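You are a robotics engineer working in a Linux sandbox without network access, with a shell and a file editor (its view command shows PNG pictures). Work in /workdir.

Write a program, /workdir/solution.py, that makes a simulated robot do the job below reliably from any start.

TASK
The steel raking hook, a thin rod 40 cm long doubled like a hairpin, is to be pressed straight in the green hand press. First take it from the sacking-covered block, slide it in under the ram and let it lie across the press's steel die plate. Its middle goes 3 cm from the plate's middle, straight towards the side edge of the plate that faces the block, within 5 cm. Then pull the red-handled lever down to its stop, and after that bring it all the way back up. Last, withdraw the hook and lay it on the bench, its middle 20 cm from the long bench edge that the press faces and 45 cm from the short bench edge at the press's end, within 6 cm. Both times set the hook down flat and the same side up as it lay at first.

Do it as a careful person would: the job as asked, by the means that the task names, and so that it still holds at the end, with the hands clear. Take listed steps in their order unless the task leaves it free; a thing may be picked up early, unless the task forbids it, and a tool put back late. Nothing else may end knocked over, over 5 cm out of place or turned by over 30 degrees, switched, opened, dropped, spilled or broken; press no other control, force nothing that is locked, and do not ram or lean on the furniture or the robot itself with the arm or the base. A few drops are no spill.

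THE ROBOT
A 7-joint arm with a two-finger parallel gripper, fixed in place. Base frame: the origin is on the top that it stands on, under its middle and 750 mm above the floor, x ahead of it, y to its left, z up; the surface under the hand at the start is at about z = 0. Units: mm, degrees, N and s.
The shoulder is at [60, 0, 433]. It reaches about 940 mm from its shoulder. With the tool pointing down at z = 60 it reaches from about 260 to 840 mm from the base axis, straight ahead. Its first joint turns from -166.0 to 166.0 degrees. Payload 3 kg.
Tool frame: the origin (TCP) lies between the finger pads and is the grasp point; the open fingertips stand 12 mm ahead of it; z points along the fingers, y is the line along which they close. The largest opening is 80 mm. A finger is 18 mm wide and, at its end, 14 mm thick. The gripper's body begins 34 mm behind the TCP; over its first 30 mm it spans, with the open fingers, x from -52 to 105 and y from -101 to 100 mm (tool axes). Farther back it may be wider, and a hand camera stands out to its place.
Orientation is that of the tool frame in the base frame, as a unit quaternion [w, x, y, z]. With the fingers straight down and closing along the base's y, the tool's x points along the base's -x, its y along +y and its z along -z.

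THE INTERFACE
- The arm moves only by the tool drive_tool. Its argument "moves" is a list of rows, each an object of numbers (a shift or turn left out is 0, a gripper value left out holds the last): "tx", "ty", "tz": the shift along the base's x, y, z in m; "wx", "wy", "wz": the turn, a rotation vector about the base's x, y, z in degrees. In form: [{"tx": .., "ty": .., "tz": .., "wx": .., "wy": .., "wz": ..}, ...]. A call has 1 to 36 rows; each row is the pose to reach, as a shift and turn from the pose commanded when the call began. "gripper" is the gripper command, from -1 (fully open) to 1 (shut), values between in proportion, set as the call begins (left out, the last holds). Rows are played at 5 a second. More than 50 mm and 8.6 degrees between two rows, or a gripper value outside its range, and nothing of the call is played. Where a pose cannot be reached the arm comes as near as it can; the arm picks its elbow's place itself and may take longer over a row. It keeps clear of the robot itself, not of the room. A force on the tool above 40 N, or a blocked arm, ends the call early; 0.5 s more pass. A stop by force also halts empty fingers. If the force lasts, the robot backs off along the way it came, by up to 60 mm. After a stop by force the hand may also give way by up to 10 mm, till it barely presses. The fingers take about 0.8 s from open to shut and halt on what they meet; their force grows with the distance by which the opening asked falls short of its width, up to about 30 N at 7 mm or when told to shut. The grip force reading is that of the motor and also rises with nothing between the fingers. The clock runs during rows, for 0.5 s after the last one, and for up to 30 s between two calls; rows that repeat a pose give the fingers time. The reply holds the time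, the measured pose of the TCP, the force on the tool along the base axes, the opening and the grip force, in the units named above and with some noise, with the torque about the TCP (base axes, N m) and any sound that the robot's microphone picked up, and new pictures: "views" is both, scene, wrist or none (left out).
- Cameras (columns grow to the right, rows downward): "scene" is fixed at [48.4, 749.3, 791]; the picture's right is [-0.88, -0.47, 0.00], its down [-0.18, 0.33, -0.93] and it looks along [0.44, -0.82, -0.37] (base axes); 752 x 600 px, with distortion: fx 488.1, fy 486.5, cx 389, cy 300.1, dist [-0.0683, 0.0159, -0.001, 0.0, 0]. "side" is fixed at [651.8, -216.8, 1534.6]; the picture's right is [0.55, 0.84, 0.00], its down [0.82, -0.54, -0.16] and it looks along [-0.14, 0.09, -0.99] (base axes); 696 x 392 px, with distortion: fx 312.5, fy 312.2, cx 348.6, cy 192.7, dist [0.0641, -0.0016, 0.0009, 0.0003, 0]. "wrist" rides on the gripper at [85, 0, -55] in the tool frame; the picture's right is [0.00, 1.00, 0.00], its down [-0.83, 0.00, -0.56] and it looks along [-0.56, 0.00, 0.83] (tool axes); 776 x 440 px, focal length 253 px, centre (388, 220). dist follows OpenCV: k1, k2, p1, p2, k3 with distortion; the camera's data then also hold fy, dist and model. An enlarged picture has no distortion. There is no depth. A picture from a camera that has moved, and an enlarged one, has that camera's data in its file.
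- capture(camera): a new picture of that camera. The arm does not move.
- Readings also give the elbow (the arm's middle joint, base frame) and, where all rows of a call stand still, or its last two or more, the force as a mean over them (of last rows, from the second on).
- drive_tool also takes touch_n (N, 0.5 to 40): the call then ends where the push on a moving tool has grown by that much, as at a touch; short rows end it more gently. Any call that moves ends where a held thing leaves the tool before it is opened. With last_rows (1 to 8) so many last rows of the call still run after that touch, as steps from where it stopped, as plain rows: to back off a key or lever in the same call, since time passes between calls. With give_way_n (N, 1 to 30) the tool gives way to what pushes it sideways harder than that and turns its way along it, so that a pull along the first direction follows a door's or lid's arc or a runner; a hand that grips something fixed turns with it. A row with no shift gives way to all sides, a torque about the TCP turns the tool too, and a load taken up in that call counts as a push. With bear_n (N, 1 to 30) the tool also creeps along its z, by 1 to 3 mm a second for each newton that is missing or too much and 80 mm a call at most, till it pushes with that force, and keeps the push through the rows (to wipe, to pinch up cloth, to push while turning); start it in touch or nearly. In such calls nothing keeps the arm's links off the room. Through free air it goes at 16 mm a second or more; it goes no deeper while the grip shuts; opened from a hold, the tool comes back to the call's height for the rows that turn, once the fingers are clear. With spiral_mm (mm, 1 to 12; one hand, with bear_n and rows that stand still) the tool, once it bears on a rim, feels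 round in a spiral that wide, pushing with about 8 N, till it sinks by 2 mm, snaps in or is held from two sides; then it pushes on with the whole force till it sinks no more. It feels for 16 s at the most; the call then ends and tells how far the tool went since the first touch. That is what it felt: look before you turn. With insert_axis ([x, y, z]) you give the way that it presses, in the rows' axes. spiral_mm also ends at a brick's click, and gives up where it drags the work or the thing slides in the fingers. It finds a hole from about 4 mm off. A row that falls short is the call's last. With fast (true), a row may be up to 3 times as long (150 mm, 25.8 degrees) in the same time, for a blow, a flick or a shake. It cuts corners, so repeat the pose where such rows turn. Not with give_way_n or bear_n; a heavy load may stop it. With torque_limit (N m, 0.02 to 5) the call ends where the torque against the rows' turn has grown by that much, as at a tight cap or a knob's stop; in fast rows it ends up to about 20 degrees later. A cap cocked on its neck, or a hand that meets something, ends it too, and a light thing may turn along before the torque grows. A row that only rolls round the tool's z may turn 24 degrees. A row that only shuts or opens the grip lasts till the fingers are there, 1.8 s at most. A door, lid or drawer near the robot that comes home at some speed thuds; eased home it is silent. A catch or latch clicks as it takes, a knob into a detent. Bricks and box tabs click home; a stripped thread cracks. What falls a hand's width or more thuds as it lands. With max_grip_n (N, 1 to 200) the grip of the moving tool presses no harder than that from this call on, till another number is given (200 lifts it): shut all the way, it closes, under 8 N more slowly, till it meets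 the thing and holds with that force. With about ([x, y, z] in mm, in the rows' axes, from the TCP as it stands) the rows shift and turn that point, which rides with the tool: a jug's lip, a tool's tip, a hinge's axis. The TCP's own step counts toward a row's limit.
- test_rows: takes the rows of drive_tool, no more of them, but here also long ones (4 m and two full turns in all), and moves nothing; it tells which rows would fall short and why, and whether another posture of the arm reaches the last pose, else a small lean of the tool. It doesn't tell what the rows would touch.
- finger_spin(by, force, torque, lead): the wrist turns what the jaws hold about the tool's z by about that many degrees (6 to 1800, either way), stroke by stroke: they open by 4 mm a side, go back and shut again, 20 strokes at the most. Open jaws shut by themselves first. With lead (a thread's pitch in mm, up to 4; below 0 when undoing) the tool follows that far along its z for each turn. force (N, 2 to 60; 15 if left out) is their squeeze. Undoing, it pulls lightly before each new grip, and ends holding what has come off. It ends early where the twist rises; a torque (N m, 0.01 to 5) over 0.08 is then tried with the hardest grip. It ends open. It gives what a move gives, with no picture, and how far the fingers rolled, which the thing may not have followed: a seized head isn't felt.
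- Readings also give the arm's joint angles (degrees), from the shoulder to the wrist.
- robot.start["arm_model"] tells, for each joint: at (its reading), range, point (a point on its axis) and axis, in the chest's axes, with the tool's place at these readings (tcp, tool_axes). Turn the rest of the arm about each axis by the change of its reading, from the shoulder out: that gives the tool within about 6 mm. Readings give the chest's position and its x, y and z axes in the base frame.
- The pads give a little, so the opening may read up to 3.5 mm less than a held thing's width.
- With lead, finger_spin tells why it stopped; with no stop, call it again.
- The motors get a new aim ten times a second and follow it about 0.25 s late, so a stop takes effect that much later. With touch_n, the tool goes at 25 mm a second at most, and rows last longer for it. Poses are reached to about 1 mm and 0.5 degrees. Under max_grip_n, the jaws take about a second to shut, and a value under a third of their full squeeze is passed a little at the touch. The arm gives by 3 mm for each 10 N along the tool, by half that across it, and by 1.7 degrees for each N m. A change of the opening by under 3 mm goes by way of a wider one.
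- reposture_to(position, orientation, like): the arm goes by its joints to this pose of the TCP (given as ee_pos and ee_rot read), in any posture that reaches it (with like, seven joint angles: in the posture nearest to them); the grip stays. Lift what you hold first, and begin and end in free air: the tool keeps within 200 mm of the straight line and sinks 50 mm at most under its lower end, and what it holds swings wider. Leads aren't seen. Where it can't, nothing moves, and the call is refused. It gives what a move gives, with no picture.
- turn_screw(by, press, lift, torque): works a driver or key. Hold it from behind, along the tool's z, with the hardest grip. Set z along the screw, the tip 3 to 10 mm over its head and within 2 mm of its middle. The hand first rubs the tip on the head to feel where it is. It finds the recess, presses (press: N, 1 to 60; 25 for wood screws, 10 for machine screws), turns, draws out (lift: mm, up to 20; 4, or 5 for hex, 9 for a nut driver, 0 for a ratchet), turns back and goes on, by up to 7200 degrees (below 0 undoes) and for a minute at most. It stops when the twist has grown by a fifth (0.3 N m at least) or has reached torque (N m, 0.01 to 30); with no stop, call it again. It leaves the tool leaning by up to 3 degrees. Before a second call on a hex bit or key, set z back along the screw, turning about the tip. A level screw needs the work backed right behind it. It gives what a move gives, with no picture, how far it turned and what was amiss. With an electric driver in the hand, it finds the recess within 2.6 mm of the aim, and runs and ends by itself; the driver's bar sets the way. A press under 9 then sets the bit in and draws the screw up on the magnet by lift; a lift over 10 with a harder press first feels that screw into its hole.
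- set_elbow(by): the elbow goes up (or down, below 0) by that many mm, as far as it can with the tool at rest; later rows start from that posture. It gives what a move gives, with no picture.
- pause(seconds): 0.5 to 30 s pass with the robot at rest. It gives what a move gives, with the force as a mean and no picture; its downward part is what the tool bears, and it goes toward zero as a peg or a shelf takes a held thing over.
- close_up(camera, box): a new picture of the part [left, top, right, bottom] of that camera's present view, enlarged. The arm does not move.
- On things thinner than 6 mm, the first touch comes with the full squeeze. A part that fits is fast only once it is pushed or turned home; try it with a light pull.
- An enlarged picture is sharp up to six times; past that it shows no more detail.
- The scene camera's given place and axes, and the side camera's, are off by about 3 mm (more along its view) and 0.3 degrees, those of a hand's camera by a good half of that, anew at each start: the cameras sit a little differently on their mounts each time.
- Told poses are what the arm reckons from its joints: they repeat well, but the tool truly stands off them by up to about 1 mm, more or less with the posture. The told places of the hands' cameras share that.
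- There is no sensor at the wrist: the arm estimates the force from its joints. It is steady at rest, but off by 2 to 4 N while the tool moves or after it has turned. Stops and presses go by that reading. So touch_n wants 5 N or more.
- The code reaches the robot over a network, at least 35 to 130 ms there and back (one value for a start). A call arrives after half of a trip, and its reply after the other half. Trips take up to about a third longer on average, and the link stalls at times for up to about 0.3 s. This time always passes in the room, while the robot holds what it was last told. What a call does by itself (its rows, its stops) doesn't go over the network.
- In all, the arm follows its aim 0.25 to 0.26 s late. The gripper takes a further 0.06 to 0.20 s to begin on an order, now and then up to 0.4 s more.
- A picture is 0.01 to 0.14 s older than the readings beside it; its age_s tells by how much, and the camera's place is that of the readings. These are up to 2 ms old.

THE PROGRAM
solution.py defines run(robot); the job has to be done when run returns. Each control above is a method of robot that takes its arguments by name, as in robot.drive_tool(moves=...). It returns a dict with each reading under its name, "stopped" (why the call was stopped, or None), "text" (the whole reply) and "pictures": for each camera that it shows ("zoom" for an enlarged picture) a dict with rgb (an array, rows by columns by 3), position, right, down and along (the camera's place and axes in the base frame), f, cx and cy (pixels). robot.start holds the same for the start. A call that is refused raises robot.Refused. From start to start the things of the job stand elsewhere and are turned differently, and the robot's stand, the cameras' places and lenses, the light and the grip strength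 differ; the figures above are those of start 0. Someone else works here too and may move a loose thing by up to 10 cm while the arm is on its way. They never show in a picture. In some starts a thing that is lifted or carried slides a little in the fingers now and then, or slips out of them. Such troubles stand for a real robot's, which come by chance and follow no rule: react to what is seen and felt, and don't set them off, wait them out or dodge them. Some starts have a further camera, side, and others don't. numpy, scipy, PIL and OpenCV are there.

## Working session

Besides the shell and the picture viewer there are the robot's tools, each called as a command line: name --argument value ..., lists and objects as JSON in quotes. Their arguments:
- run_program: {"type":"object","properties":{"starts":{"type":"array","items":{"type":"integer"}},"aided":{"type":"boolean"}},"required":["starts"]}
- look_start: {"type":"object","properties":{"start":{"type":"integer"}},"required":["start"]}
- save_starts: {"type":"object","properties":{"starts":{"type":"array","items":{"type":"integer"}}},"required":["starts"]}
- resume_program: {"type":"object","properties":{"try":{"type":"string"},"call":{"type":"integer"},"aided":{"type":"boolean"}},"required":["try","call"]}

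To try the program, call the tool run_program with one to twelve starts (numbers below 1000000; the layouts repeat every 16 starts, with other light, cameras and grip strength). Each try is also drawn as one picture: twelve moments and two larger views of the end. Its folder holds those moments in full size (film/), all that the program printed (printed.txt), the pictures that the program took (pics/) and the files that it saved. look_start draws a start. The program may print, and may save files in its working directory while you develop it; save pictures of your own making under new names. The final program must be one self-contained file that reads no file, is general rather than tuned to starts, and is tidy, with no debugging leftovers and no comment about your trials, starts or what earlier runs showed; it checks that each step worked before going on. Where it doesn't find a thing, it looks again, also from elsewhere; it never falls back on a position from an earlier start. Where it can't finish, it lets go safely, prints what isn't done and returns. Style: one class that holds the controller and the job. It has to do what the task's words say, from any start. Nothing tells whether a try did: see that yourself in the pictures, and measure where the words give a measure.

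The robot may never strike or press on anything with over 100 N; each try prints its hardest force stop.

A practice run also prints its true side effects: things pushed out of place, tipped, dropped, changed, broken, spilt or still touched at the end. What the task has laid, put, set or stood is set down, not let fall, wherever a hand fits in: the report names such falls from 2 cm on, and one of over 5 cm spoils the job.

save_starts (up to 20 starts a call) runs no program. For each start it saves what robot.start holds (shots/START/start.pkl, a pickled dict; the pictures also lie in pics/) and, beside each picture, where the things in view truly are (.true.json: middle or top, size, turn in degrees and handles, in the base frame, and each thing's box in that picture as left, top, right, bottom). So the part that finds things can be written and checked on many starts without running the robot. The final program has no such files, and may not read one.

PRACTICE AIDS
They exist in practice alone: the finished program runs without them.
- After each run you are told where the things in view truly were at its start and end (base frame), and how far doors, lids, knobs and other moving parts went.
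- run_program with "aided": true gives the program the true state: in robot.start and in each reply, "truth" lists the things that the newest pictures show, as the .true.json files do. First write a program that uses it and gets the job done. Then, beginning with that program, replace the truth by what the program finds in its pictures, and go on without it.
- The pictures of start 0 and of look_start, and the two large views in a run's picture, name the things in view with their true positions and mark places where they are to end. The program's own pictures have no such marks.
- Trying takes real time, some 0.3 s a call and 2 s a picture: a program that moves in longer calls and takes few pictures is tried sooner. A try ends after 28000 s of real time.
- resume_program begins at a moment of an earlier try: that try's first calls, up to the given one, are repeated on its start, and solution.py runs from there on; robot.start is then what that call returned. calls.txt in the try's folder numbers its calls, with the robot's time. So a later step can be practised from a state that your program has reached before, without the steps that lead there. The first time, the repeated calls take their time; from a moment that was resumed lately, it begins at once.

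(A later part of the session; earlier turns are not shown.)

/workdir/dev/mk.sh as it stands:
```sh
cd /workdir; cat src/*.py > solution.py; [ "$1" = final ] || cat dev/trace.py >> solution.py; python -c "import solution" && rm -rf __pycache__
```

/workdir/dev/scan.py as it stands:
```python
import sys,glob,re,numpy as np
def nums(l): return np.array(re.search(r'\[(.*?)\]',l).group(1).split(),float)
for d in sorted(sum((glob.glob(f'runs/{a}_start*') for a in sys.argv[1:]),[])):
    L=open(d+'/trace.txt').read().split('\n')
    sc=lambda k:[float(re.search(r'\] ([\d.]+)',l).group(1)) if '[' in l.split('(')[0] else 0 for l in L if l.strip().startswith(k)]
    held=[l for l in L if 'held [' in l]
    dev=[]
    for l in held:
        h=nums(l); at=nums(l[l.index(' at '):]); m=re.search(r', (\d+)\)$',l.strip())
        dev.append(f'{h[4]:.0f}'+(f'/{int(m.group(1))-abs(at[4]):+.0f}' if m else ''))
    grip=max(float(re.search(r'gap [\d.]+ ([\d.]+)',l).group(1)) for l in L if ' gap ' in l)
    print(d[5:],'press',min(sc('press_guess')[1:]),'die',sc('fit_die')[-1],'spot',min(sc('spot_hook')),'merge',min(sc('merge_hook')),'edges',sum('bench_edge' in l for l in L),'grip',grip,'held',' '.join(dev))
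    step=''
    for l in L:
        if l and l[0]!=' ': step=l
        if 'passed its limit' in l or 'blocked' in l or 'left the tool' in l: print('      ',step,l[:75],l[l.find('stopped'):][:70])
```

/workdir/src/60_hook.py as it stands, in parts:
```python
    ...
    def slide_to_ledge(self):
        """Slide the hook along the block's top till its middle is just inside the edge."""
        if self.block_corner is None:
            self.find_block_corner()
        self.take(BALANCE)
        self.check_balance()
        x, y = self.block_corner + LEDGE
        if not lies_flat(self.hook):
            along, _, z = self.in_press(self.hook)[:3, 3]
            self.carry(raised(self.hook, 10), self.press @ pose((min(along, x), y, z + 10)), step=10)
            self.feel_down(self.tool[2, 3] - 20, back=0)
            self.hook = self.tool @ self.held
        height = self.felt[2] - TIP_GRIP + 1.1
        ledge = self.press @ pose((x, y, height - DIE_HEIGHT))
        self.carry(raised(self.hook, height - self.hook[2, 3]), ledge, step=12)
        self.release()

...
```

```bash
cd /workdir; python dev/scan.py 040; python dev/ledge.py 040 | tail -9; grep -B5 -A3 "passed its limit" runs/040_start110/trace.txt | cut -c1-150; grep -E "^[a-z]|spot_hook|merge" runs/040_start104/trace.txt | cut -c1-70 | awk '/spot_hook|merge/{printf "%s/%s ", substr($1,1,1), $(NF-1); next} {printf "%s ", $1}'
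```

```text
040_start101 press 0.68 die 0.69 spot 0.77 merge 0.8 edges 2 grip 27.5 held 0 -4 -3 -3 0 0
040_start102 press 0.74 die 0.74 spot 0.85 merge 0.85 edges 2 grip 25.8 held -1 1 1 1 1 1
040_start103 press 0.77 die 0.78 spot 0.77 merge 0.77 edges 2 grip 38.5 held -1 -1 -1 -0 1 1
040_start104 press 0.73 die 0.74 spot 0.91 merge 0.91 edges 2 grip 36.5 held -0 -0 0 -5 1 0
040_start105 press 0.75 die 0.75 spot 0.83 merge 0.91 edges 2 grip 41.0 held -0 -2 -2 -1 1 0
040_start106 press 0.64 die 0.61 spot 0.96 merge 0.92 edges 2 grip 25.5 held -0 1 0 0 -1 0
040_start107 press 0.66 die 0.82 spot 0.94 merge 0.94 edges 2 grip 35.3 held -1 0 -0 0 0 0
040_start108 press 0.68 die 0.72 spot 0.94 merge 0.94 edges 2 grip 24.5 held -0 0 0 0 1 0
040_start109 press 0.66 die 0.68 spot 0.71 merge 0.71 edges 2 grip 21.9 held 0 0 0 0 1 1
040_start110 press 0.63 die 0.8 spot 0.94 merge 0.94 edges 2 grip 41.4 held 1 1 1 2 1 1
       take    #40 drive 77.0 [605.6, 115.9, 197.7] gap 46.0 0.2 F [-0.5, -1.2, -1.2] e stopped in row 1: the force on the tool passed its limit at  
040_start111 press 0.74 die 0.72 spot 0.94 merge 0.94 edges 2 grip 24.7 held -0 0 -0 0 1 1
040_start115 press 0.78 die 0.76 spot 0.94 merge 0.94 edges 2 grip 21.5 held 0 1 0 1 0 -0
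-391.5 040_start105 along -3.9 est -0.9 dz -1.4 tcp -395.3 c -381.8 gap 31.7 40.0 deep 21.9 30.1 droop -0
-391.3 040_start111 along -4.5 est -1.1 dz -2.6 tcp -395.8 c -379.8 gap 31.8 24.3 deep 20.9 30.4 droop -0
-390.4 040_start106 along -3.6 est -0.9 dz -1.2 tcp -394.1 c -381.1 gap 31.7 24.8 deep 22.0 30.4 droop -0
-389.3 040_start109 along -4.8 est -2.0 dz -1.0 tcp -394.1 c -378.6 gap 31.9 21.1 deep 20.3 30.7 droop 0
-389.1 040_start102 along -5.6 est -2.4 dz -0.5 tcp -394.8 c -380.3 gap 31.8 25.1 deep 19.7 30.6 droop -1
-389.0 040_start107 along -5.2 est -2.3 dz -0.1 tcp -394.2 c -382.0 gap 31.8 35.2 deep 20.9 30.4 droop -1
-388.8 040_start115 along -4.3 est -1.1 dz -0.8 tcp -393.1 c -381.1 gap 31.8 21.1 deep 21.5 30.7 droop 0
-387.4 040_start103 along -6.4 est -3.1 dz 0.1 tcp -393.9 c -381.1 gap 31.7 38.3 deep 19.1 30.4 droop -1
12 -401.34571250972834 35.58934997288619
   #35 drive 67.8 [495.6, 189.9, 197.2] gap 60.2 0.0 F [0.3, 0.9, 1.8] el 720 [  5  14  17 142 -10  25  75] stopped in row 11: the force on the tool c
   #36 drive 69.2 [495.5, 189.8, 197.2] gap 60.2 0.0 F [0.4, 0.1, 0.5] el 720 [  5  14  17 142 -10  25  75] stopped in row 4: the force on the tool ch
   #37 drive 70.0 [495.6, 189.7, 198.7] gap 60.2 0.0 F [0.3, -0.1, 0.1] el 720 [  5  14  17 142 -10  25  74]  
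   #38 drive 72.6 [495.2, 189.3, 198.6] gap 31.5 40.8 F [0.5, -1.0, -0.5] el 720 [  5  14  17 142  -9  24  74]  
   #39 drive 75.8 [605.8, 116.1, 198.6] gap 31.5 40.7 F [-0.8, 0.2, 2.7] el 689 [ -1  24  13 125  -9  32  63]  
   #40 drive 77.0 [605.6, 115.9, 197.7] gap 46.0 0.2 F [-0.5, -1.2, -1.2] el 689 [ -1  24  13 125  -9  32  63] stopped in row 1: the force on the tool
   #41 drive 78.8 [605.7, 115.9, 197.7] gap 60.0 0.1 F [-0.7, -1.3, -0.7] el 689 [ -1  24  13 125  -9  32  63]  
take_at_ledge
   #42 drive 80.2 [624.0, 97.8, 201.3] gap 60.0 0.0 F [-1.9, -0.8, -1.7] el 685 [ -2  25  12 122  -9  33  61]  
find_bench_goal find_hook s/1.0 s/1.0 s/1.0 m/1.0 fetch slide_to_ledge find_block_corner block_front take take_at_ledge watch_held watch_held rest_on_die watch_held watch_held find_hook s/1.0 s/1.0 m/1.0 slide_in take find_hook s/0.94 s/0.91 m/0.91 work_lever swing_lever swing_lever find_hook s/0.97 s/0.91 m/0.91 find_hook s/0.97 s/0.91 m/0.91 slide_out take find_hook s/1.0 s/1.0 m/0.97 fetch take watch_held lay_on_bench watch_held find_hook s/1.0 s/1.0 m/1.0 
```

```bash
cd /workdir; python - <<'EOF'
p='src/60_hook.py'; s=open(p).read()
a='''"""Slide the hook along the block's top till its middle is just inside the edge."""'''
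assert s.count(a)==1
open(p,'w').write(s.replace(a,'''"""Slide the hook over the block, the fingertips barely clear of it, till its middle is near the edge."""'''))
EOF
sh dev/mk.sh final; wc -l solution.py; grep -n -i -E "trace|pickle|open\(|truth|debug|start [0-9]|TODO" solution.py; awk 'length>120' solution.py | wc -l; md5sum solution.py; tail -5 solution.py
```

```text
1137 solution.py
0
6b32c8dd57ef2c62c2f87e07c04dea55  solution.py
        print("not done: " + "; ".join(name for _, _, name in steps) if steps else "done")


def run(robot):
    HookPressing(robot).run()
```

run_program --starts '[112,113,114,116,117,118,119,120,121,122,123,124]'

```text
start 112: the program ran to its end; ended at 300 s after 144 calls; force stops 0; side effects: none; picture: runs/041_start112/film.png
truly, at the start (base frame, mm): raking hook middle [532.0, 199.0, 188.0], turned -24.0 degrees; press die top [799.0, -247.0, 62.0], turned -45.0 degrees; press lever middle [929.0, -211.0, 456.0], turned to -0.0 degrees (shut 0.0, open 85.0); bench's press end top [516.0, -474.0, 0.0], turned -45.0 degrees
truly, at the end (base frame, mm): raking hook middle [552.0, -443.0, 3.0], turned -43.0 degrees; press die top [799.0, -247.0, 62.0], turned -45.0 degrees; press lever middle [929.0, -211.0, 456.0], turned to -0.0 degrees (shut 0.0, open 85.0); bench's press end top [516.0, -474.0, 0.0], turned -45.0 degrees; press ram middle [799.0, -247.0, 281.0], slid to 0.0 (shut 0.0, open 86.0)
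truly, parts that move: press lever turns from 0 (shut) to 85 (open) degrees: -0 at the start, -0 to 81.8 on the way, -0 at the end; press ram slides from 0 (shut) to 86 (open) mm: -0 at the start, -0 to 82.8 on the way, 0 at the end; hinge's free leaf turns from 178 (shut) to 0 (open) degrees: -0 at the start, -0 to -0 on the way, -0 at the end; hinge's free leaf turns from 178 (shut) to 0 (open) degrees: -0 at the start, -0 to -0 on the way, -0 at the end; hinge's free leaf turns from 178 (shut) to 0 (open) degrees: -0 at the start, -0 to -0 on the way, -0 at the end
hook lies across the die plate, 0 mm from its place
lever pulled by 82 degrees and brought back up
hook lies on the bench, 1 mm from its place
done

start 113: the program ran to its end; ended at 305 s after 143 calls; force stops 0; side effects: none; picture: runs/041_start113/film.png
truly, at the start (base frame, mm): raking hook middle [585.0, 250.0, 188.0], turned -43.0 degrees; press die top [799.0, -247.0, 62.0], turned -45.0 degrees; press lever middle [929.0, -211.0, 456.0], turned to -0.0 degrees (shut 0.0, open 85.0); bench's press end top [516.0, -474.0, 0.0], turned -45.0 degrees
truly, at the end (base frame, mm): raking hook middle [550.0, -444.0, 3.0], turned -43.0 degrees; press die top [799.0, -247.0, 62.0], turned -45.0 degrees; press lever middle [929.0, -211.0, 456.0], turned to -0.0 degrees (shut 0.0, open 85.0); bench's press end top [516.0, -474.0, 0.0], turned -45.0 degrees; press ram middle [799.0, -247.0, 281.0], slid to 0.0 (shut 0.0, open 86.0)
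truly, parts that move: press lever turns from 0 (shut) to 85 (open) degrees: -0 at the start, -0 to 81.8 on the way, -0 at the end; press ram slides from 0 (shut) to 86 (open) mm: -0 at the start, -0 to 82.7 on the way, 0 at the end; hinge's free leaf turns from 178 (shut) to 0 (open) degrees: -0 at the start, -0 to -0 on the way, -0 at the end; hinge's free leaf turns from 178 (shut) to 0 (open) degrees: -0 at the start, -0 to -0 on the way, -0 at the end; hinge's free leaf turns from 178 (shut) to 0 (open) degrees: -0 at the start, -0 to -0 on the way, -0 at the end
hook lies across the die plate, 0 mm from its place
lever pulled by 82 degrees and brought back up
hook lies on the bench, 2 mm from its place
done

start 114: the program ran to its end; ended at 303 s after 143 calls; force stops 0; side effects: none; picture: runs/041_start114/film.png
truly, at the start (base frame, mm): raking hook middle [498.0, 234.0, 188.0], turned -57.0 degrees; press die top [799.0, -247.0, 62.0], turned -45.0 degrees; press lever middle [929.0, -211.0, 456.0], turned to -0.0 degrees (shut 0.0, open 85.0); bench's press end top [516.0, -474.0, 0.0], turned -45.0 degrees
truly, at the end (base frame, mm): raking hook middle [558.0, -433.0, 3.0], turned -43.0 degrees; press die top [799.0, -247.0, 62.0], turned -45.0 degrees; press lever middle [929.0, -211.0, 456.0], turned to -0.0 degrees (shut 0.0, open 85.0); bench's press end top [516.0, -474.0, 0.0], turned -45.0 degrees; press ram middle [799.0, -247.0, 281.0], slid to 0.0 (shut 0.0, open 86.0)
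truly, parts that move: press lever turns from 0 (shut) to 85 (open) degrees: -0 at the start, -0 to 81.9 on the way, -0 at the end; press ram slides from 0 (shut) to 86 (open) mm: -0 at the start, -0 to 82.8 on the way, 0 at the end; hinge's free leaf turns from 178 (shut) to 0 (open) degrees: -0 at the start, -0 to -0 on the way, -0 at the end; hinge's free leaf turns from 178 (shut) to 0 (open) degrees: -0 at the start, -0 to -0 on the way, -0 at the end; hinge's free leaf turns from 178 (shut) to 0 (open) degrees: -0 at the start, -0 to -0 on the way, -0 at the end
hook lies across the die plate, 1 mm from its place
lever pulled by 82 degrees and brought back up
hook lies on the bench, 2 mm from its place
done

start 116: the program ran to its end; ended at 300 s after 144 calls; force stops 0; side effects: none; picture: runs/041_start116/film.png
truly, at the start (base frame, mm): raking hook middle [457.0, 208.0, 188.0], turned -51.0 degrees; press die top [799.0, -247.0, 62.0], turned -45.0 degrees; press lever middle [929.0, -211.0, 456.0], turned to -0.0 degrees (shut 0.0, open 85.0); bench's press end top [516.0, -474.0, 0.0], turned -45.0 degrees
truly, at the end (base frame, mm): raking hook middle [547.0, -445.0, 3.0], turned -43.0 degrees; press die top [799.0, -247.0, 62.0], turned -45.0 degrees; press lever middle [929.0, -211.0, 456.0], turned to -0.0 degrees (shut 0.0, open 85.0); bench's press end top [516.0, -474.0, 0.0], turned -45.0 degrees; press ram middle [799.0, -247.0, 281.0], slid to 0.0 (shut 0.0, open 86.0)
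truly, parts that move: press lever turns from 0 (shut) to 85 (open) degrees: -0 at the start, -0 to 81.8 on the way, -0 at the end; press ram slides from 0 (shut) to 86 (open) mm: -0 at the start, -0 to 82.8 on the way, 0 at the end; hinge's free leaf turns from 178 (shut) to 0 (open) degrees: -0 at the start, -0 to -0 on the way, -0 at the end; hinge's free leaf turns from 178 (shut) to 0 (open) degrees: -0 at the start, -0 to -0 on the way, -0 at the end; hinge's free leaf turns from 178 (shut) to 0 (open) degrees: -0 at the start, -0 to -0 on the way, -0 at the end
hook lies across the die plate, 0 mm from its place
lever pulled by 82 degrees and brought back up
hook lies on the bench, 2 mm from its place
done

start 117: the program ran to its end; ended at 293 s after 145 calls; force stops 0; side effects: none; picture: runs/041_start117/film.png
truly, at the start (base frame, mm): raking hook middle [440.0, 235.0, 188.0], turned -49.0 degrees; press die top [799.0, -247.0, 62.0], turned -45.0 degrees; press lever middle [929.0, -211.0, 456.0], turned to -0.0 degrees (shut 0.0, open 85.0); bench's press end top [516.0, -474.0, 0.0], turned -45.0 degrees
truly, at the end (base frame, mm): raking hook middle [545.0, -438.0, 3.0], turned -42.0 degrees; press die top [799.0, -247.0, 62.0], turned -45.0 degrees; press lever middle [929.0, -211.0, 456.0], turned to -0.0 degrees (shut 0.0, open 85.0); bench's press end top [516.0, -474.0, 0.0], turned -45.0 degrees; press ram middle [799.0, -247.0, 281.0], slid to 0.0 (shut 0.0, open 86.0)
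truly, parts that move: press lever turns from 0 (shut) to 85 (open) degrees: -0 at the start, -0 to 81.6 on the way, -0 at the end; press ram slides from 0 (shut) to 86 (open) mm: -0 at the start, -0 to 82.5 on the way, 0 at the end; hinge's free leaf turns from 178 (shut) to 0 (open) degrees: -0 at the start, -0 to -0 on the way, -0 at the end; hinge's free leaf turns from 178 (shut) to 0 (open) degrees: -0 at the start, -0 to -0 on the way, -0 at the end; hinge's free leaf turns from 178 (shut) to 0 (open) degrees: -0 at the start, -0 to -0 on the way, -0 at the end
hook lies across the die plate, 1 mm from its place
lever pulled by 82 degrees and brought back up
hook lies on the bench, 3 mm from its place
done

start 118: the program ran to its end; ended at 296 s after 144 calls; force stops 0; side effects: none; picture: runs/041_start118/film.png
truly, at the start (base frame, mm): raking hook middle [503.0, 190.0, 188.0], turned -42.0 degrees; press die top [799.0, -247.0, 62.0], turned -45.0 degrees; press lever middle [929.0, -211.0, 456.0], turned to -0.0 degrees (shut 0.0, open 85.0); bench's press end top [516.0, -474.0, 0.0], turned -45.0 degrees
truly, at the end (base frame, mm): raking hook middle [546.0, -443.0, 3.0], turned -43.0 degrees; press die top [799.0, -247.0, 62.0], turned -45.0 degrees; press lever middle [929.0, -211.0, 456.0], turned to -0.0 degrees (shut 0.0, open 85.0); bench's press end top [516.0, -474.0, 0.0], turned -45.0 degrees; press ram middle [799.0, -247.0, 281.0], slid to 0.0 (shut 0.0, open 86.0)
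truly, parts that move: press lever turns from 0 (shut) to 85 (open) degrees: -0 at the start, -0 to 81.8 on the way, -0 at the end; press ram slides from 0 (shut) to 86 (open) mm: -0 at the start, -0 to 82.8 on the way, 0 at the end; hinge's free leaf turns from 178 (shut) to 0 (open) degrees: -0 at the start, -0 to -0 on the way, -0 at the end; hinge's free leaf turns from 178 (shut) to 0 (open) degrees: -0 at the start, -0 to -0 on the way, -0 at the end; hinge's free leaf turns from 178 (shut) to 0 (open) degrees: -0 at the start, -0 to -0 on the way, -0 at the end
hook lies across the die plate, 1 mm from its place
lever pulled by 82 degrees and brought back up
hook lies on the bench, 3 mm from its place
done

start 119: the program ran to its end; ended at 302 s after 143 calls; force stops 0; side effects: none; picture: runs/041_start119/film.png
truly, at the start (base frame, mm): raking hook middle [503.0, 190.0, 188.0], turned -42.0 degrees; press die top [799.0, -247.0, 62.0], turned -45.0 degrees; press lever middle [929.0, -211.0, 456.0], turned to -0.0 degrees (shut 0.0, open 85.0); bench's press end top [516.0, -474.0, 0.0], turned -45.0 degrees
truly, at the end (base frame, mm): raking hook middle [549.0, -443.0, 3.0], turned -43.0 degrees; press die top [799.0, -247.0, 62.0], turned -45.0 degrees; press lever middle [929.0, -211.0, 456.0], turned to -0.0 degrees (shut 0.0, open 85.0); bench's press end top [516.0, -474.0, 0.0], turned -45.0 degrees; press ram middle [799.0, -247.0, 281.0], slid to 0.0 (shut 0.0, open 86.0)
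truly, parts that move: press lever turns from 0 (shut) to 85 (open) degrees: -0 at the start, -0 to 81.8 on the way, -0 at the end; press ram slides from 0 (shut) to 86 (open) mm: -0 at the start, -0 to 82.8 on the way, 0 at the end; hinge's free leaf turns from 178 (shut) to 0 (open) degrees: -0 at the start, -0 to -0 on the way, -0 at the end; hinge's free leaf turns from 178 (shut) to 0 (open) degrees: -0 at the start, -0 to -0 on the way, -0 at the end; hinge's free leaf turns from 178 (shut) to 0 (open) degrees: -0 at the start, -0 to -0 on the way, -0 at the end
hook lies across the die plate, 1 mm from its place
lever pulled by 82 degrees and brought back up
hook lies on the bench, 1 mm from its place
done

start 120: the program ran to its end; ended at 306 s after 149 calls; force stops 0; side effects: none; picture: runs/041_start120/film.png
truly, at the start (base frame, mm): raking hook middle [479.0, 167.0, 188.0], turned -44.0 degrees; press die top [799.0, -247.0, 62.0], turned -45.0 degrees; press lever middle [929.0, -211.0, 456.0], turned to -0.0 degrees (shut 0.0, open 85.0); bench's press end top [516.0, -474.0, 0.0], turned -45.0 degrees
truly, at the end (base frame, mm): raking hook middle [553.0, -446.0, 3.0], turned -43.0 degrees; press die top [799.0, -247.0, 62.0], turned -45.0 degrees; press lever middle [929.0, -211.0, 456.0], turned to -0.0 degrees (shut 0.0, open 85.0); bench's press end top [516.0, -474.0, 0.0], turned -45.0 degrees; press ram middle [799.0, -247.0, 281.0], slid to 0.0 (shut 0.0, open 86.0)
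truly, parts that move: press lever turns from 0 (shut) to 85 (open) degrees: -0 at the start, -0 to 81.8 on the way, -0 at the end; press ram slides from 0 (shut) to 86 (open) mm: -0 at the start, -0 to 82.8 on the way, 0 at the end; hinge's free leaf turns from 178 (shut) to 0 (open) degrees: -0 at the start, -0 to -0 on the way, -0 at the end
hook lies across the die plate, 0 mm from its place
lever pulled by 82 degrees and brought back up
hook lies on the bench, 1 mm from its place
done

start 121: the program ran to its end; ended at 305 s after 142 calls; force stops 0; side effects: none; picture: runs/041_start121/film.png
truly, at the start (base frame, mm): raking hook middle [580.0, 245.0, 188.0], turned -42.0 degrees; press die top [799.0, -247.0, 62.0], turned -45.0 degrees; press lever middle [929.0, -211.0, 456.0], turned to -0.0 degrees (shut 0.0, open 85.0); bench's press end top [516.0, -474.0, 0.0], turned -45.0 degrees
truly, at the end (base frame, mm): raking hook middle [548.0, -441.0, 3.0], turned -43.0 degrees; press die top [799.0, -247.0, 62.0], turned -45.0 degrees; press lever middle [929.0, -211.0, 456.0], turned to -0.0 degrees (shut 0.0, open 85.0); bench's press end top [516.0, -474.0, 0.0], turned -45.0 degrees; press ram middle [799.0, -247.0, 281.0], slid to 0.0 (shut 0.0, open 86.0)
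truly, parts that move: press lever turns from 0 (shut) to 85 (open) degrees: -0 at the start, -0 to 81.8 on the way, -0 at the end; press ram slides from 0 (shut) to 86 (open) mm: -0 at the start, -0 to 82.7 on the way, 0 at the end
hook lies across the die plate, 1 mm from its place
lever pulled by 81 degrees and brought back up
hook lies on the bench, 1 mm from its place
done

start 122: the program ran to its end; ended at 297 s after 143 calls; force stops 0; side effects: none; picture: runs/041_start122/film.png
truly, at the start (base frame, mm): raking hook middle [534.0, 201.0, 188.0], turned -36.0 degrees; press die top [799.0, -247.0, 62.0], turned -45.0 degrees; press lever middle [929.0, -211.0, 456.0], turned to -0.0 degrees (shut 0.0, open 85.0); bench's press end top [516.0, -474.0, 0.0], turned -45.0 degrees
truly, at the end (base frame, mm): raking hook middle [551.0, -446.0, 3.0], turned -43.0 degrees; press die top [799.0, -247.0, 62.0], turned -45.0 degrees; press lever middle [929.0, -211.0, 456.0], turned to -0.0 degrees (shut 0.0, open 85.0); bench's press end top [516.0, -474.0, 0.0], turned -45.0 degrees; press ram middle [799.0, -247.0, 281.0], slid to 0.0 (shut 0.0, open 86.0)
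truly, parts that move: press lever turns from 0 (shut) to 85 (open) degrees: -0 at the start, -0 to 81.8 on the way, -0 at the end; press ram slides from 0 (shut) to 86 (open) mm: -0 at the start, -0 to 82.8 on the way, 0 at the end; hinge's free leaf turns from 178 (shut) to 0 (open) degrees: -0 at the start, -0 to -0 on the way, -0 at the end; hinge's free leaf turns from 178 (shut) to 0 (open) degrees: -0 at the start, -0 to -0 on the way, -0 at the end; hinge's free leaf turns from 178 (shut) to 0 (open) degrees: -0 at the start, -0 to -0 on the way, -0 at the end
hook lies across the die plate, 1 mm from its place
lever pulled by 82 degrees and brought back up
hook lies on the bench, 2 mm from its place
done

start 123: the program ran to its end; ended at 296 s after 143 calls; force stops 0; side effects: none; picture: runs/041_start123/film.png
truly, at the start (base frame, mm): raking hook middle [503.0, 190.0, 188.0], turned -42.0 degrees; press die top [799.0, -247.0, 62.0], turned -45.0 degrees; press lever middle [929.0, -211.0, 456.0], turned to -0.0 degrees (shut 0.0, open 85.0); bench's press end top [516.0, -474.0, 0.0], turned -45.0 degrees
truly, at the end (base frame, mm): raking hook middle [545.0, -438.0, 3.0], turned -44.0 degrees; press die top [799.0, -247.0, 62.0], turned -45.0 degrees; press lever middle [929.0, -211.0, 456.0], turned to -0.0 degrees (shut 0.0, open 85.0); bench's press end top [516.0, -474.0, 0.0], turned -45.0 degrees; press ram middle [799.0, -247.0, 281.0], slid to 0.0 (shut 0.0, open 86.0)
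truly, parts that move: press lever turns from 0 (shut) to 85 (open) degrees: -0 at the start, -0 to 81.7 on the way, -0 at the end; press ram slides from 0 (shut) to 86 (open) mm: -0 at the start, -0 to 82.7 on the way, 0 at the end; hinge's free leaf turns from 178 (shut) to 0 (open) degrees: -0 at the start, -0 to -0 on the way, -0 at the end
hook lies across the die plate, 1 mm from its place
lever pulled by 82 degrees and brought back up
hook lies on the bench, 2 mm from its place
done

start 124: the program ran to its end; ended at 301 s after 144 calls; force stops 1, the hardest at 40 N; side effects: none; picture: runs/041_start124/film.png
truly, at the start (base frame, mm): raking hook middle [463.0, 229.0, 188.0], turned -40.0 degrees; press die top [799.0, -247.0, 62.0], turned -45.0 degrees; press lever middle [929.0, -211.0, 456.0], turned to -0.0 degrees (shut 0.0, open 85.0); bench's press end top [516.0, -474.0, 0.0], turned -45.0 degrees
truly, at the end (base frame, mm): raking hook middle [549.0, -441.0, 3.0], turned -43.0 degrees; press die top [799.0, -247.0, 62.0], turned -45.0 degrees; press lever middle [929.0, -211.0, 456.0], turned to -0.0 degrees (shut 0.0, open 85.0); bench's press end top [516.0, -474.0, 0.0], turned -45.0 degrees; press ram middle [799.0, -247.0, 281.0], slid to 0.0 (shut 0.0, open 86.0)
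truly, parts that move: press lever turns from 0 (shut) to 85 (open) degrees: -0 at the start, -0 to 81.8 on the way, -0 at the end; press ram slides from 0 (shut) to 86 (open) mm: -0 at the start, -0 to 82.8 on the way, 0 at the end; hinge's free leaf turns from 178 (shut) to 0 (open) degrees: -0 at the start, -0 to -0 on the way, -0 at the end; hinge's free leaf turns from 178 (shut) to 0 (open) degrees: -0 at the start, -0 to -0 on the way, -0 at the end; hinge's free leaf turns from 178 (shut) to 0 (open) degrees: -0 at the start, -0 to -0 on the way, -0 at the end
hook lies across the die plate, 1 mm from its place
lever pulled by 82 degrees and brought back up
hook lies on the bench, 1 mm from its place
done
```

```bash
cd /workdir; md5sum solution.py runs/041_start124/solution.py; python - <<'EOF'
import numpy as np
ends={112:(552,-443),113:(550,-444),114:(558,-433),116:(547,-445),117:(545,-438),118:(546,-443),119:(549,-443),120:(553,-446),121:(548,-441),122:(551,-446),123:(545,-438),124:(549,-441)}
print({k:round(float(np.hypot(x-545,y+445))) for k,(x,y) in ends.items()})
EOF
sed -n 30,48p runs/041_start124/calls.txt | tr '\n' ';'; grep -il -E "force|limit" runs/041_start124/*.txt
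```

```text
6b32c8dd57ef2c62c2f87e07c04dea55  solution.py
6b32c8dd57ef2c62c2f87e07c04dea55  runs/041_start124/solution.py
{112: 7, 113: 5, 114: 18, 116: 2, 117: 7, 118: 2, 119: 4, 120: 8, 121: 5, 122: 6, 123: 7, 124: 6}
30 57.7 s drive_tool;31 59.1 s drive_tool;32 61.7 s drive_tool;33 61.8 s capture;34 64.5 s drive_tool;35 68.3 s drive_tool;36 69.6 s drive_tool;37 70.4 s drive_tool;38 73.0 s drive_tool;39 77.0 s drive_tool;40 78.0 s drive_tool;41 80.0 s drive_tool;42 81.4 s drive_tool;43 83.0 s drive_tool;44 85.6 s drive_tool;45 86.8 s drive_tool;46 86.9 s capture;47 87.8 s drive_tool;48 91.2 s drive_tool;
```

View /workdir/runs/041_start124/film.png

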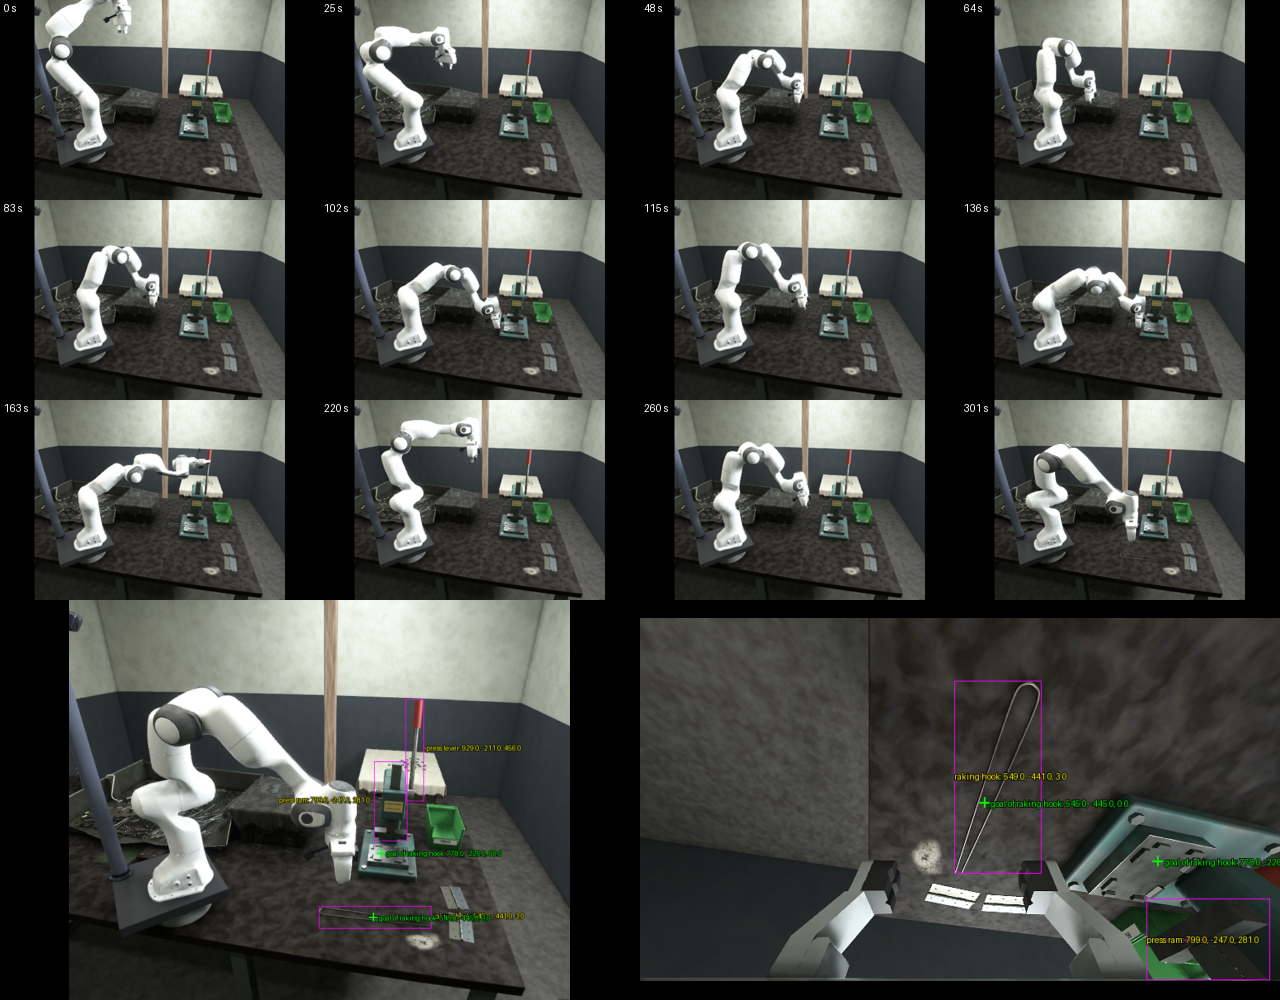

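run_program --starts '[125,126,127,1040,2017,3010,4003,5012,6005,7016,8009,9002]'

```text
start 125: the program ran to its end; ended at 294 s after 142 calls; force stops 0; side effects: none; picture: runs/042_start125/film.png
truly, at the start (base frame, mm): raking hook middle [524.0, 248.0, 188.0], turned -43.0 degrees; press die top [799.0, -247.0, 62.0], turned -45.0 degrees; press lever middle [929.0, -211.0, 456.0], turned to -0.0 degrees (shut 0.0, open 85.0); bench's press end top [516.0, -474.0, 0.0], turned -45.0 degrees
truly, at the end (base frame, mm): raking hook middle [553.0, -437.0, 3.0], turned -43.0 degrees; press die top [799.0, -247.0, 62.0], turned -45.0 degrees; press lever middle [929.0, -211.0, 456.0], turned to -0.0 degrees (shut 0.0, open 85.0); bench's press end top [516.0, -474.0, 0.0], turned -45.0 degrees; press ram middle [799.0, -247.0, 281.0], slid to 0.0 (shut 0.0, open 86.0)
truly, parts that move: press lever turns from 0 (shut) to 85 (open) degrees: -0 at the start, -0 to 81.8 on the way, -0 at the end; press ram slides from 0 (shut) to 86 (open) mm: -0 at the start, -0 to 82.8 on the way, 0 at the end
hook lies across the die plate, 1 mm from its place
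lever pulled by 82 degrees and brought back up
hook lies on the bench, 2 mm from its place
done

start 126: the program ran to its end; ended at 300 s after 142 calls; force stops 0; side effects: none; picture: runs/042_start126/film.png
truly, at the start (base frame, mm): raking hook middle [503.0, 190.0, 188.0], turned -42.0 degrees; press die top [799.0, -247.0, 62.0], turned -45.0 degrees; press lever middle [929.0, -211.0, 456.0], turned to -0.0 degrees (shut 0.0, open 85.0); bench's press end top [516.0, -474.0, 0.0], turned -45.0 degrees
truly, at the end (base frame, mm): raking hook middle [550.0, -440.0, 3.0], turned -43.0 degrees; press die top [799.0, -247.0, 62.0], turned -45.0 degrees; press lever middle [929.0, -211.0, 456.0], turned to -0.0 degrees (shut 0.0, open 85.0); bench's press end top [516.0, -474.0, 0.0], turned -45.0 degrees; press ram middle [799.0, -247.0, 281.0], slid to 0.0 (shut 0.0, open 86.0)
truly, parts that move: press lever turns from 0 (shut) to 85 (open) degrees: -0 at the start, -0 to 81.8 on the way, -0 at the end; press ram slides from 0 (shut) to 86 (open) mm: -0 at the start, -0 to 82.8 on the way, 0 at the end; hinge's free leaf turns from 178 (shut) to 0 (open) degrees: -0 at the start, -0 to -0 on the way, -0 at the end
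hook lies across the die plate, 3 mm from its place
lever pulled by 81 degrees and brought back up
hook lies on the bench, 2 mm from its place
done

start 127: the program ran to its end; ended at 295 s after 145 calls; force stops 0; side effects: none; picture: runs/042_start127/film.png
truly, at the start (base frame, mm): raking hook middle [533.0, 245.0, 188.0], turned -32.0 degrees; press die top [799.0, -247.0, 62.0], turned -45.0 degrees; press lever middle [929.0, -211.0, 456.0], turned to -0.0 degrees (shut 0.0, open 85.0); bench's press end top [516.0, -474.0, 0.0], turned -45.0 degrees
truly, at the end (base frame, mm): raking hook middle [549.0, -438.0, 3.0], turned -43.0 degrees; press die top [799.0, -247.0, 62.0], turned -45.0 degrees; press lever middle [929.0, -211.0, 456.0], turned to -0.0 degrees (shut 0.0, open 85.0); bench's press end top [516.0, -474.0, 0.0], turned -45.0 degrees; press ram middle [799.0, -247.0, 281.0], slid to 0.0 (shut 0.0, open 86.0)
truly, parts that move: press lever turns from 0 (shut) to 85 (open) degrees: -0 at the start, -0 to 81.7 on the way, -0 at the end; press ram slides from 0 (shut) to 86 (open) mm: -0 at the start, -0 to 82.7 on the way, 0 at the end; hinge's free leaf turns from 178 (shut) to 0 (open) degrees: -0 at the start, -0 to -0 on the way, -0 at the end; hinge's free leaf turns from 178 (shut) to 0 (open) degrees: -0 at the start, -0 to -0 on the way, -0 at the end; hinge's free leaf turns from 178 (shut) to 0 (open) degrees: -0 at the start, -0 to -0 on the way, -0 at the end
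hook lies across the die plate, 1 mm from its place
lever pulled by 81 degrees and brought back up
hook lies on the bench, 2 mm from its place
done

start 1040: the program ran to its end; ended at 304 s after 143 calls; force stops 0; side effects: none; picture: runs/042_start1040/film.png
truly, at the start (base frame, mm): raking hook middle [532.0, 199.0, 188.0], turned -24.0 degrees; press die top [799.0, -247.0, 62.0], turned -45.0 degrees; press lever middle [929.0, -211.0, 456.0], turned to -0.0 degrees (shut 0.0, open 85.0); bench's press end top [516.0, -474.0, 0.0], turned -45.0 degrees
truly, at the end (base frame, mm): raking hook middle [545.0, -438.0, 3.0], turned -43.0 degrees; press die top [799.0, -247.0, 62.0], turned -45.0 degrees; press lever middle [929.0, -211.0, 456.0], turned to -0.0 degrees (shut 0.0, open 85.0); bench's press end top [516.0, -474.0, 0.0], turned -45.0 degrees; press ram middle [799.0, -247.0, 281.0], slid to 0.0 (shut 0.0, open 86.0)
truly, parts that move: press lever turns from 0 (shut) to 85 (open) degrees: -0 at the start, -0 to 81.8 on the way, -0 at the end; press ram slides from 0 (shut) to 86 (open) mm: -0 at the start, -0 to 82.8 on the way, 0 at the end; hinge's free leaf turns from 178 (shut) to 0 (open) degrees: -0 at the start, -0 to -0 on the way, -0 at the end; hinge's free leaf turns from 178 (shut) to 0 (open) degrees: -0 at the start, -0 to -0 on the way, -0 at the end; hinge's free leaf turns from 178 (shut) to 0 (open) degrees: -0 at the start, -0 to -0 on the way, -0 at the end
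hook lies across the die plate, 2 mm from its place
lever pulled by 82 degrees and brought back up
hook lies on the bench, 1 mm from its place
done

start 2017: the program ran to its end; ended at 306 s after 142 calls; force stops 0; side effects: none; picture: runs/042_start2017/film.png
truly, at the start (base frame, mm): raking hook middle [585.0, 250.0, 188.0], turned -43.0 degrees; press die top [799.0, -247.0, 62.0], turned -45.0 degrees; press lever middle [929.0, -211.0, 456.0], turned to -0.0 degrees (shut 0.0, open 85.0); bench's press end top [516.0, -474.0, 0.0], turned -45.0 degrees
truly, at the end (base frame, mm): raking hook middle [545.0, -438.0, 3.0], turned -43.0 degrees; press die top [799.0, -247.0, 62.0], turned -45.0 degrees; press lever middle [929.0, -211.0, 456.0], turned to -0.0 degrees (shut 0.0, open 85.0); bench's press end top [516.0, -474.0, 0.0], turned -45.0 degrees; press ram middle [799.0, -247.0, 281.0], slid to 0.0 (shut 0.0, open 86.0)
truly, parts that move: press lever turns from 0 (shut) to 85 (open) degrees: -0 at the start, -0 to 81.9 on the way, -0 at the end; press ram slides from 0 (shut) to 86 (open) mm: -0 at the start, -0 to 82.9 on the way, 0 at the end; hinge's free leaf turns from 178 (shut) to 0 (open) degrees: -0 at the start, -0 to -0 on the way, -0 at the end; hinge's free leaf turns from 178 (shut) to 0 (open) degrees: -0 at the start, -0 to -0 on the way, -0 at the end; hinge's free leaf turns from 178 (shut) to 0 (open) degrees: -0 at the start, -0 to -0 on the way, -0 at the end
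hook lies across the die plate, 1 mm from its place
lever pulled by 82 degrees and brought back up
hook lies on the bench, 1 mm from its place
done

start 3010: the program ran to its end; ended at 300 s after 144 calls; force stops 0; side effects: none; picture: runs/042_start3010/film.png
truly, at the start (base frame, mm): raking hook middle [498.0, 234.0, 188.0], turned -57.0 degrees; press die top [799.0, -247.0, 62.0], turned -45.0 degrees; press lever middle [929.0, -211.0, 456.0], turned to -0.0 degrees (shut 0.0, open 85.0); bench's press end top [516.0, -474.0, 0.0], turned -45.0 degrees
truly, at the end (base frame, mm): raking hook middle [549.0, -443.0, 3.0], turned -44.0 degrees; press die top [799.0, -247.0, 62.0], turned -45.0 degrees; press lever middle [929.0, -211.0, 456.0], turned to -0.0 degrees (shut 0.0, open 85.0); bench's press end top [516.0, -474.0, 0.0], turned -45.0 degrees; press ram middle [799.0, -247.0, 281.0], slid to 0.0 (shut 0.0, open 86.0)
truly, parts that move: press lever turns from 0 (shut) to 85 (open) degrees: -0 at the start, -0 to 81.7 on the way, -0 at the end; press ram slides from 0 (shut) to 86 (open) mm: -0 at the start, -0 to 82.7 on the way, 0 at the end; hinge's free leaf turns from 178 (shut) to 0 (open) degrees: -0 at the start, -0 to -0 on the way, -0 at the end; hinge's free leaf turns from 178 (shut) to 0 (open) degrees: -0 at the start, -0 to -0 on the way, -0 at the end; hinge's free leaf turns from 178 (shut) to 0 (open) degrees: -0 at the start, -0 to -0 on the way, -0 at the end
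hook lies across the die plate, 1 mm from its place
lever pulled by 82 degrees and brought back up
hook lies on the bench, 1 mm from its place
done

start 4003: the program ran to its end; ended at 331 s after 159 calls; force stops 0; side effects: none; picture: runs/042_start4003/film.png
truly, at the start (base frame, mm): raking hook middle [523.0, 199.0, 188.0], turned -40.0 degrees; press die top [799.0, -247.0, 62.0], turned -45.0 degrees; press lever middle [929.0, -211.0, 456.0], turned to -0.0 degrees (shut 0.0, open 85.0); bench's press end top [516.0, -474.0, 0.0], turned -45.0 degrees
truly, at the end (base frame, mm): raking hook middle [544.0, -446.0, 3.0], turned -44.0 degrees; press die top [799.0, -247.0, 62.0], turned -45.0 degrees; press lever middle [929.0, -211.0, 456.0], turned to -0.0 degrees (shut 0.0, open 85.0); bench's press end top [516.0, -474.0, 0.0], turned -45.0 degrees; press ram middle [799.0, -247.0, 281.0], slid to 0.0 (shut 0.0, open 86.0)
truly, parts that move: press lever turns from 0 (shut) to 85 (open) degrees: -0 at the start, -0 to 81.8 on the way, -0 at the end; press ram slides from 0 (shut) to 86 (open) mm: -0 at the start, -0 to 82.7 on the way, 0 at the end; hinge's free leaf turns from 178 (shut) to 0 (open) degrees: -0 at the start, -0 to -0 on the way, -0 at the end; hinge's free leaf turns from 178 (shut) to 0 (open) degrees: -0 at the start, -0 to -0 on the way, -0 at the end; hinge's free leaf turns from 178 (shut) to 0 (open) degrees: -0 at the start, -0 to -0 on the way, -0 at the end
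hook lies across the die plate, 4 mm from its place
press_hook: the lever does not go down to its stop
lever pulled by 81 degrees and brought back up
hook lies on the bench, 4 mm from its place
done

start 5012: the program ran to its end; ended at 294 s after 144 calls; force stops 0; side effects: none; picture: runs/042_start5012/film.png
truly, at the start (base frame, mm): raking hook middle [457.0, 208.0, 188.0], turned -51.0 degrees; press die top [799.0, -247.0, 62.0], turned -45.0 degrees; press lever middle [929.0, -211.0, 456.0], turned to -0.0 degrees (shut 0.0, open 85.0); bench's press end top [516.0, -474.0, 0.0], turned -45.0 degrees
truly, at the end (base frame, mm): raking hook middle [550.0, -441.0, 3.0], turned -43.0 degrees; press die top [799.0, -247.0, 62.0], turned -45.0 degrees; press lever middle [929.0, -211.0, 456.0], turned to -0.0 degrees (shut 0.0, open 85.0); bench's press end top [516.0, -474.0, 0.0], turned -45.0 degrees; press ram middle [799.0, -247.0, 281.0], slid to 0.0 (shut 0.0, open 86.0)
truly, parts that move: press lever turns from 0 (shut) to 85 (open) degrees: -0 at the start, -0 to 81.7 on the way, -0 at the end; press ram slides from 0 (shut) to 86 (open) mm: -0 at the start, -0 to 82.7 on the way, 0 at the end; hinge's free leaf turns from 178 (shut) to 0 (open) degrees: -0 at the start, -0 to -0 on the way, -0 at the end; hinge's free leaf turns from 178 (shut) to 0 (open) degrees: -0 at the start, -0 to -0 on the way, -0 at the end; hinge's free leaf turns from 178 (shut) to 0 (open) degrees: -0 at the start, -0 to -0 on the way, -0 at the end
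hook lies across the die plate, 1 mm from its place
lever pulled by 82 degrees and brought back up
hook lies on the bench, 2 mm from its place
done

start 6005: the program ran to its end; ended at 309 s after 144 calls; force stops 0; side effects: none; picture: runs/042_start6005/film.png
truly, at the start (base frame, mm): raking hook middle [440.0, 235.0, 188.0], turned -49.0 degrees; press die top [799.0, -247.0, 62.0], turned -45.0 degrees; press lever middle [929.0, -211.0, 456.0], turned to -0.0 degrees (shut 0.0, open 85.0); bench's press end top [516.0, -474.0, 0.0], turned -45.0 degrees
truly, at the end (base frame, mm): raking hook middle [548.0, -439.0, 3.0], turned -43.0 degrees; press die top [799.0, -247.0, 62.0], turned -45.0 degrees; press lever middle [929.0, -211.0, 456.0], turned to -0.0 degrees (shut 0.0, open 85.0); bench's press end top [516.0, -474.0, 0.0], turned -45.0 degrees; press ram middle [799.0, -247.0, 281.0], slid to 0.0 (shut 0.0, open 86.0)
truly, parts that move: press lever turns from 0 (shut) to 85 (open) degrees: -0 at the start, -0 to 81.9 on the way, -0 at the end; press ram slides from 0 (shut) to 86 (open) mm: -0 at the start, -0 to 82.8 on the way, 0 at the end; hinge's free leaf turns from 178 (shut) to 0 (open) degrees: -0 at the start, -0 to -0 on the way, -0 at the end; hinge's free leaf turns from 178 (shut) to 0 (open) degrees: -0 at the start, -0 to -0 on the way, -0 at the end; hinge's free leaf turns from 178 (shut) to 0 (open) degrees: -0 at the start, -0 to -0 on the way, -0 at the end
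hook lies across the die plate, 2 mm from its place
lever pulled by 82 degrees and brought back up
hook lies on the bench, 1 mm from its place
done

start 7016: the program ran to its end; ended at 305 s after 148 calls; force stops 0; side effects: none; picture: runs/042_start7016/film.png
truly, at the start (base frame, mm): raking hook middle [479.0, 167.0, 188.0], turned -44.0 degrees; press die top [799.0, -247.0, 62.0], turned -45.0 degrees; press lever middle [929.0, -211.0, 456.0], turned to -0.0 degrees (shut 0.0, open 85.0); bench's press end top [516.0, -474.0, 0.0], turned -45.0 degrees
truly, at the end (base frame, mm): raking hook middle [551.0, -429.0, 3.0], turned -43.0 degrees; press die top [799.0, -247.0, 62.0], turned -45.0 degrees; press lever middle [929.0, -211.0, 456.0], turned to -0.0 degrees (shut 0.0, open 85.0); bench's press end top [516.0, -474.0, 0.0], turned -45.0 degrees; press ram middle [799.0, -247.0, 281.0], slid to 0.0 (shut 0.0, open 86.0)
truly, parts that move: press lever turns from 0 (shut) to 85 (open) degrees: -0 at the start, -0 to 81.8 on the way, -0 at the end; press ram slides from 0 (shut) to 86 (open) mm: -0 at the start, -0 to 82.7 on the way, 0 at the end; hinge's free leaf turns from 178 (shut) to 0 (open) degrees: -0 at the start, -0 to -0 on the way, -0 at the end
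hook lies across the die plate, 1 mm from its place
lever pulled by 82 degrees and brought back up
hook lies on the bench, 4 mm from its place
done

start 8009: the program ran to its end; ended at 295 s after 143 calls; force stops 0; side effects: none; picture: runs/042_start8009/film.png
truly, at the start (base frame, mm): raking hook middle [580.0, 245.0, 188.0], turned -42.0 degrees; press die top [799.0, -247.0, 62.0], turned -45.0 degrees; press lever middle [929.0, -211.0, 456.0], turned to -0.0 degrees (shut 0.0, open 85.0); bench's press end top [516.0, -474.0, 0.0], turned -45.0 degrees
truly, at the end (base frame, mm): raking hook middle [552.0, -441.0, 3.0], turned -43.0 degrees; press die top [799.0, -247.0, 62.0], turned -45.0 degrees; press lever middle [929.0, -211.0, 456.0], turned to -0.0 degrees (shut 0.0, open 85.0); bench's press end top [516.0, -474.0, 0.0], turned -45.0 degrees; press ram middle [799.0, -247.0, 281.0], slid to 0.0 (shut 0.0, open 86.0)
truly, parts that move: press lever turns from 0 (shut) to 85 (open) degrees: -0 at the start, -0 to 81.8 on the way, -0 at the end; press ram slides from 0 (shut) to 86 (open) mm: -0 at the start, -0 to 82.7 on the way, 0 at the end
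hook lies across the die plate, 3 mm from its place
lever pulled by 81 degrees and brought back up
hook lies on the bench, 3 mm from its place
done

start 9002: the program ran to its end; ended at 295 s after 144 calls; force stops 0; side effects: none; picture: runs/042_start9002/film.png
truly, at the start (base frame, mm): raking hook middle [534.0, 201.0, 188.0], turned -36.0 degrees; press die top [799.0, -247.0, 62.0], turned -45.0 degrees; press lever middle [929.0, -211.0, 456.0], turned to -0.0 degrees (shut 0.0, open 85.0); bench's press end top [516.0, -474.0, 0.0], turned -45.0 degrees
truly, at the end (base frame, mm): raking hook middle [548.0, -441.0, 3.0], turned -43.0 degrees; press die top [799.0, -247.0, 62.0], turned -45.0 degrees; press lever middle [929.0, -211.0, 456.0], turned to -0.0 degrees (shut 0.0, open 85.0); bench's press end top [516.0, -474.0, 0.0], turned -45.0 degrees; press ram middle [799.0, -247.0, 281.0], slid to 0.0 (shut 0.0, open 86.0)
truly, parts that move: press lever turns from 0 (shut) to 85 (open) degrees: -0 at the start, -0 to 82 on the way, -0 at the end; press ram slides from 0 (shut) to 86 (open) mm: -0 at the start, -0 to 82.9 on the way, 0 at the end; hinge's free leaf turns from 178 (shut) to 0 (open) degrees: -0 at the start, -0 to -0 on the way, -0 at the end; hinge's free leaf turns from 178 (shut) to 0 (open) degrees: -0 at the start, -0 to -0 on the way, -0 at the end; hinge's free leaf turns from 178 (shut) to 0 (open) degrees: -0 at the start, -0 to -0 on the way, -0 at the end
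hook lies across the die plate, 0 mm from its place
lever pulled by 82 degrees and brought back up
hook lies on the bench, 1 mm from its place
done
```

```bash
cd /workdir; awk '$1>=80 && $1<=116' runs/042_start4003/calls.txt | tr '\n' ';'; echo; cat > dev/lev.py <<'EOF'
import glob,re,sys,numpy as np
v=[]
for d in sorted(sum((glob.glob(f'runs/{a}_start*') for a in sys.argv[1:]),[])):
    try: L=open(d+'/trace.txt').read().split('\n'); j=L.index('swing_lever')
    except: continue
    p=np.array(re.search(r'\[(.*?)\]',L[j-1]).group(1).split(','),float)
    f=np.array(re.search(r'\[(.*?)\]',[l for l in L if 'fit_die' in l][-1]).group(1).split(),float)
    a=np.radians(f[3]); y=-(p[0]-f[0])*np.sin(a)+(p[1]-f[1])*np.cos(a)-78; z=p[2]-62-248
    v.append(15-np.degrees(np.arctan2(y,z)))
print(np.round(sorted(v),2))
EOF
python dev/lev.py 028 029 033 034 035 037 039 040
```

```text
80 146.1 s drive_tool;81 148.3 s drive_tool;82 152.0 s reposture_to;83 152.1 s capture;84 154.1 s drive_tool;85 155.9 s drive_tool;86 161.0 s drive_tool;87 162.1 s drive_tool;88 163.1 s drive_tool;89 165.1 s drive_tool;90 166.7 s drive_tool;91 168.7 s drive_tool;92 168.8 s capture;93 172.6 s reposture_to;94 174.4 s drive_tool;95 176.6 s drive_tool;96 178.9 s drive_tool;97 182.6 s reposture_to;98 182.7 s capture;99 184.8 s drive_tool;100 186.8 s drive_tool;101 191.8 s drive_tool;102 208.8 s drive_tool;103 209.7 s drive_tool;104 214.4 s drive_tool;105 218.4 s drive_tool;106 235.2 s drive_tool;107 236.4 s drive_tool;108 240.3 s drive_tool;109 243.0 s drive_tool;110 244.6 s drive_tool;111 246.7 s drive_tool;112 246.8 s capture;113 250.6 s reposture_to;114 253.7 s drive_tool;115 253.8 s capture;116 256.7 s drive_tool;
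[-0.43 -0.38 -0.33 -0.29 -0.27 -0.27 -0.27 -0.23 -0.22 -0.2  -0.2  -0.17
 -0.17 -0.11 -0.08 -0.04  0.    0.01  0.01  0.01  0.01  0.02  0.02  0.04
  0.09  0.09  0.1   0.1   0.1   0.1   0.12  0.12  0.13  0.13  0.15  0.16
  0.17  0.18  0.21  0.22  0.27  0.36  0.43  0.49  0.55  0.63  0.68  0.84
  0.85]
```

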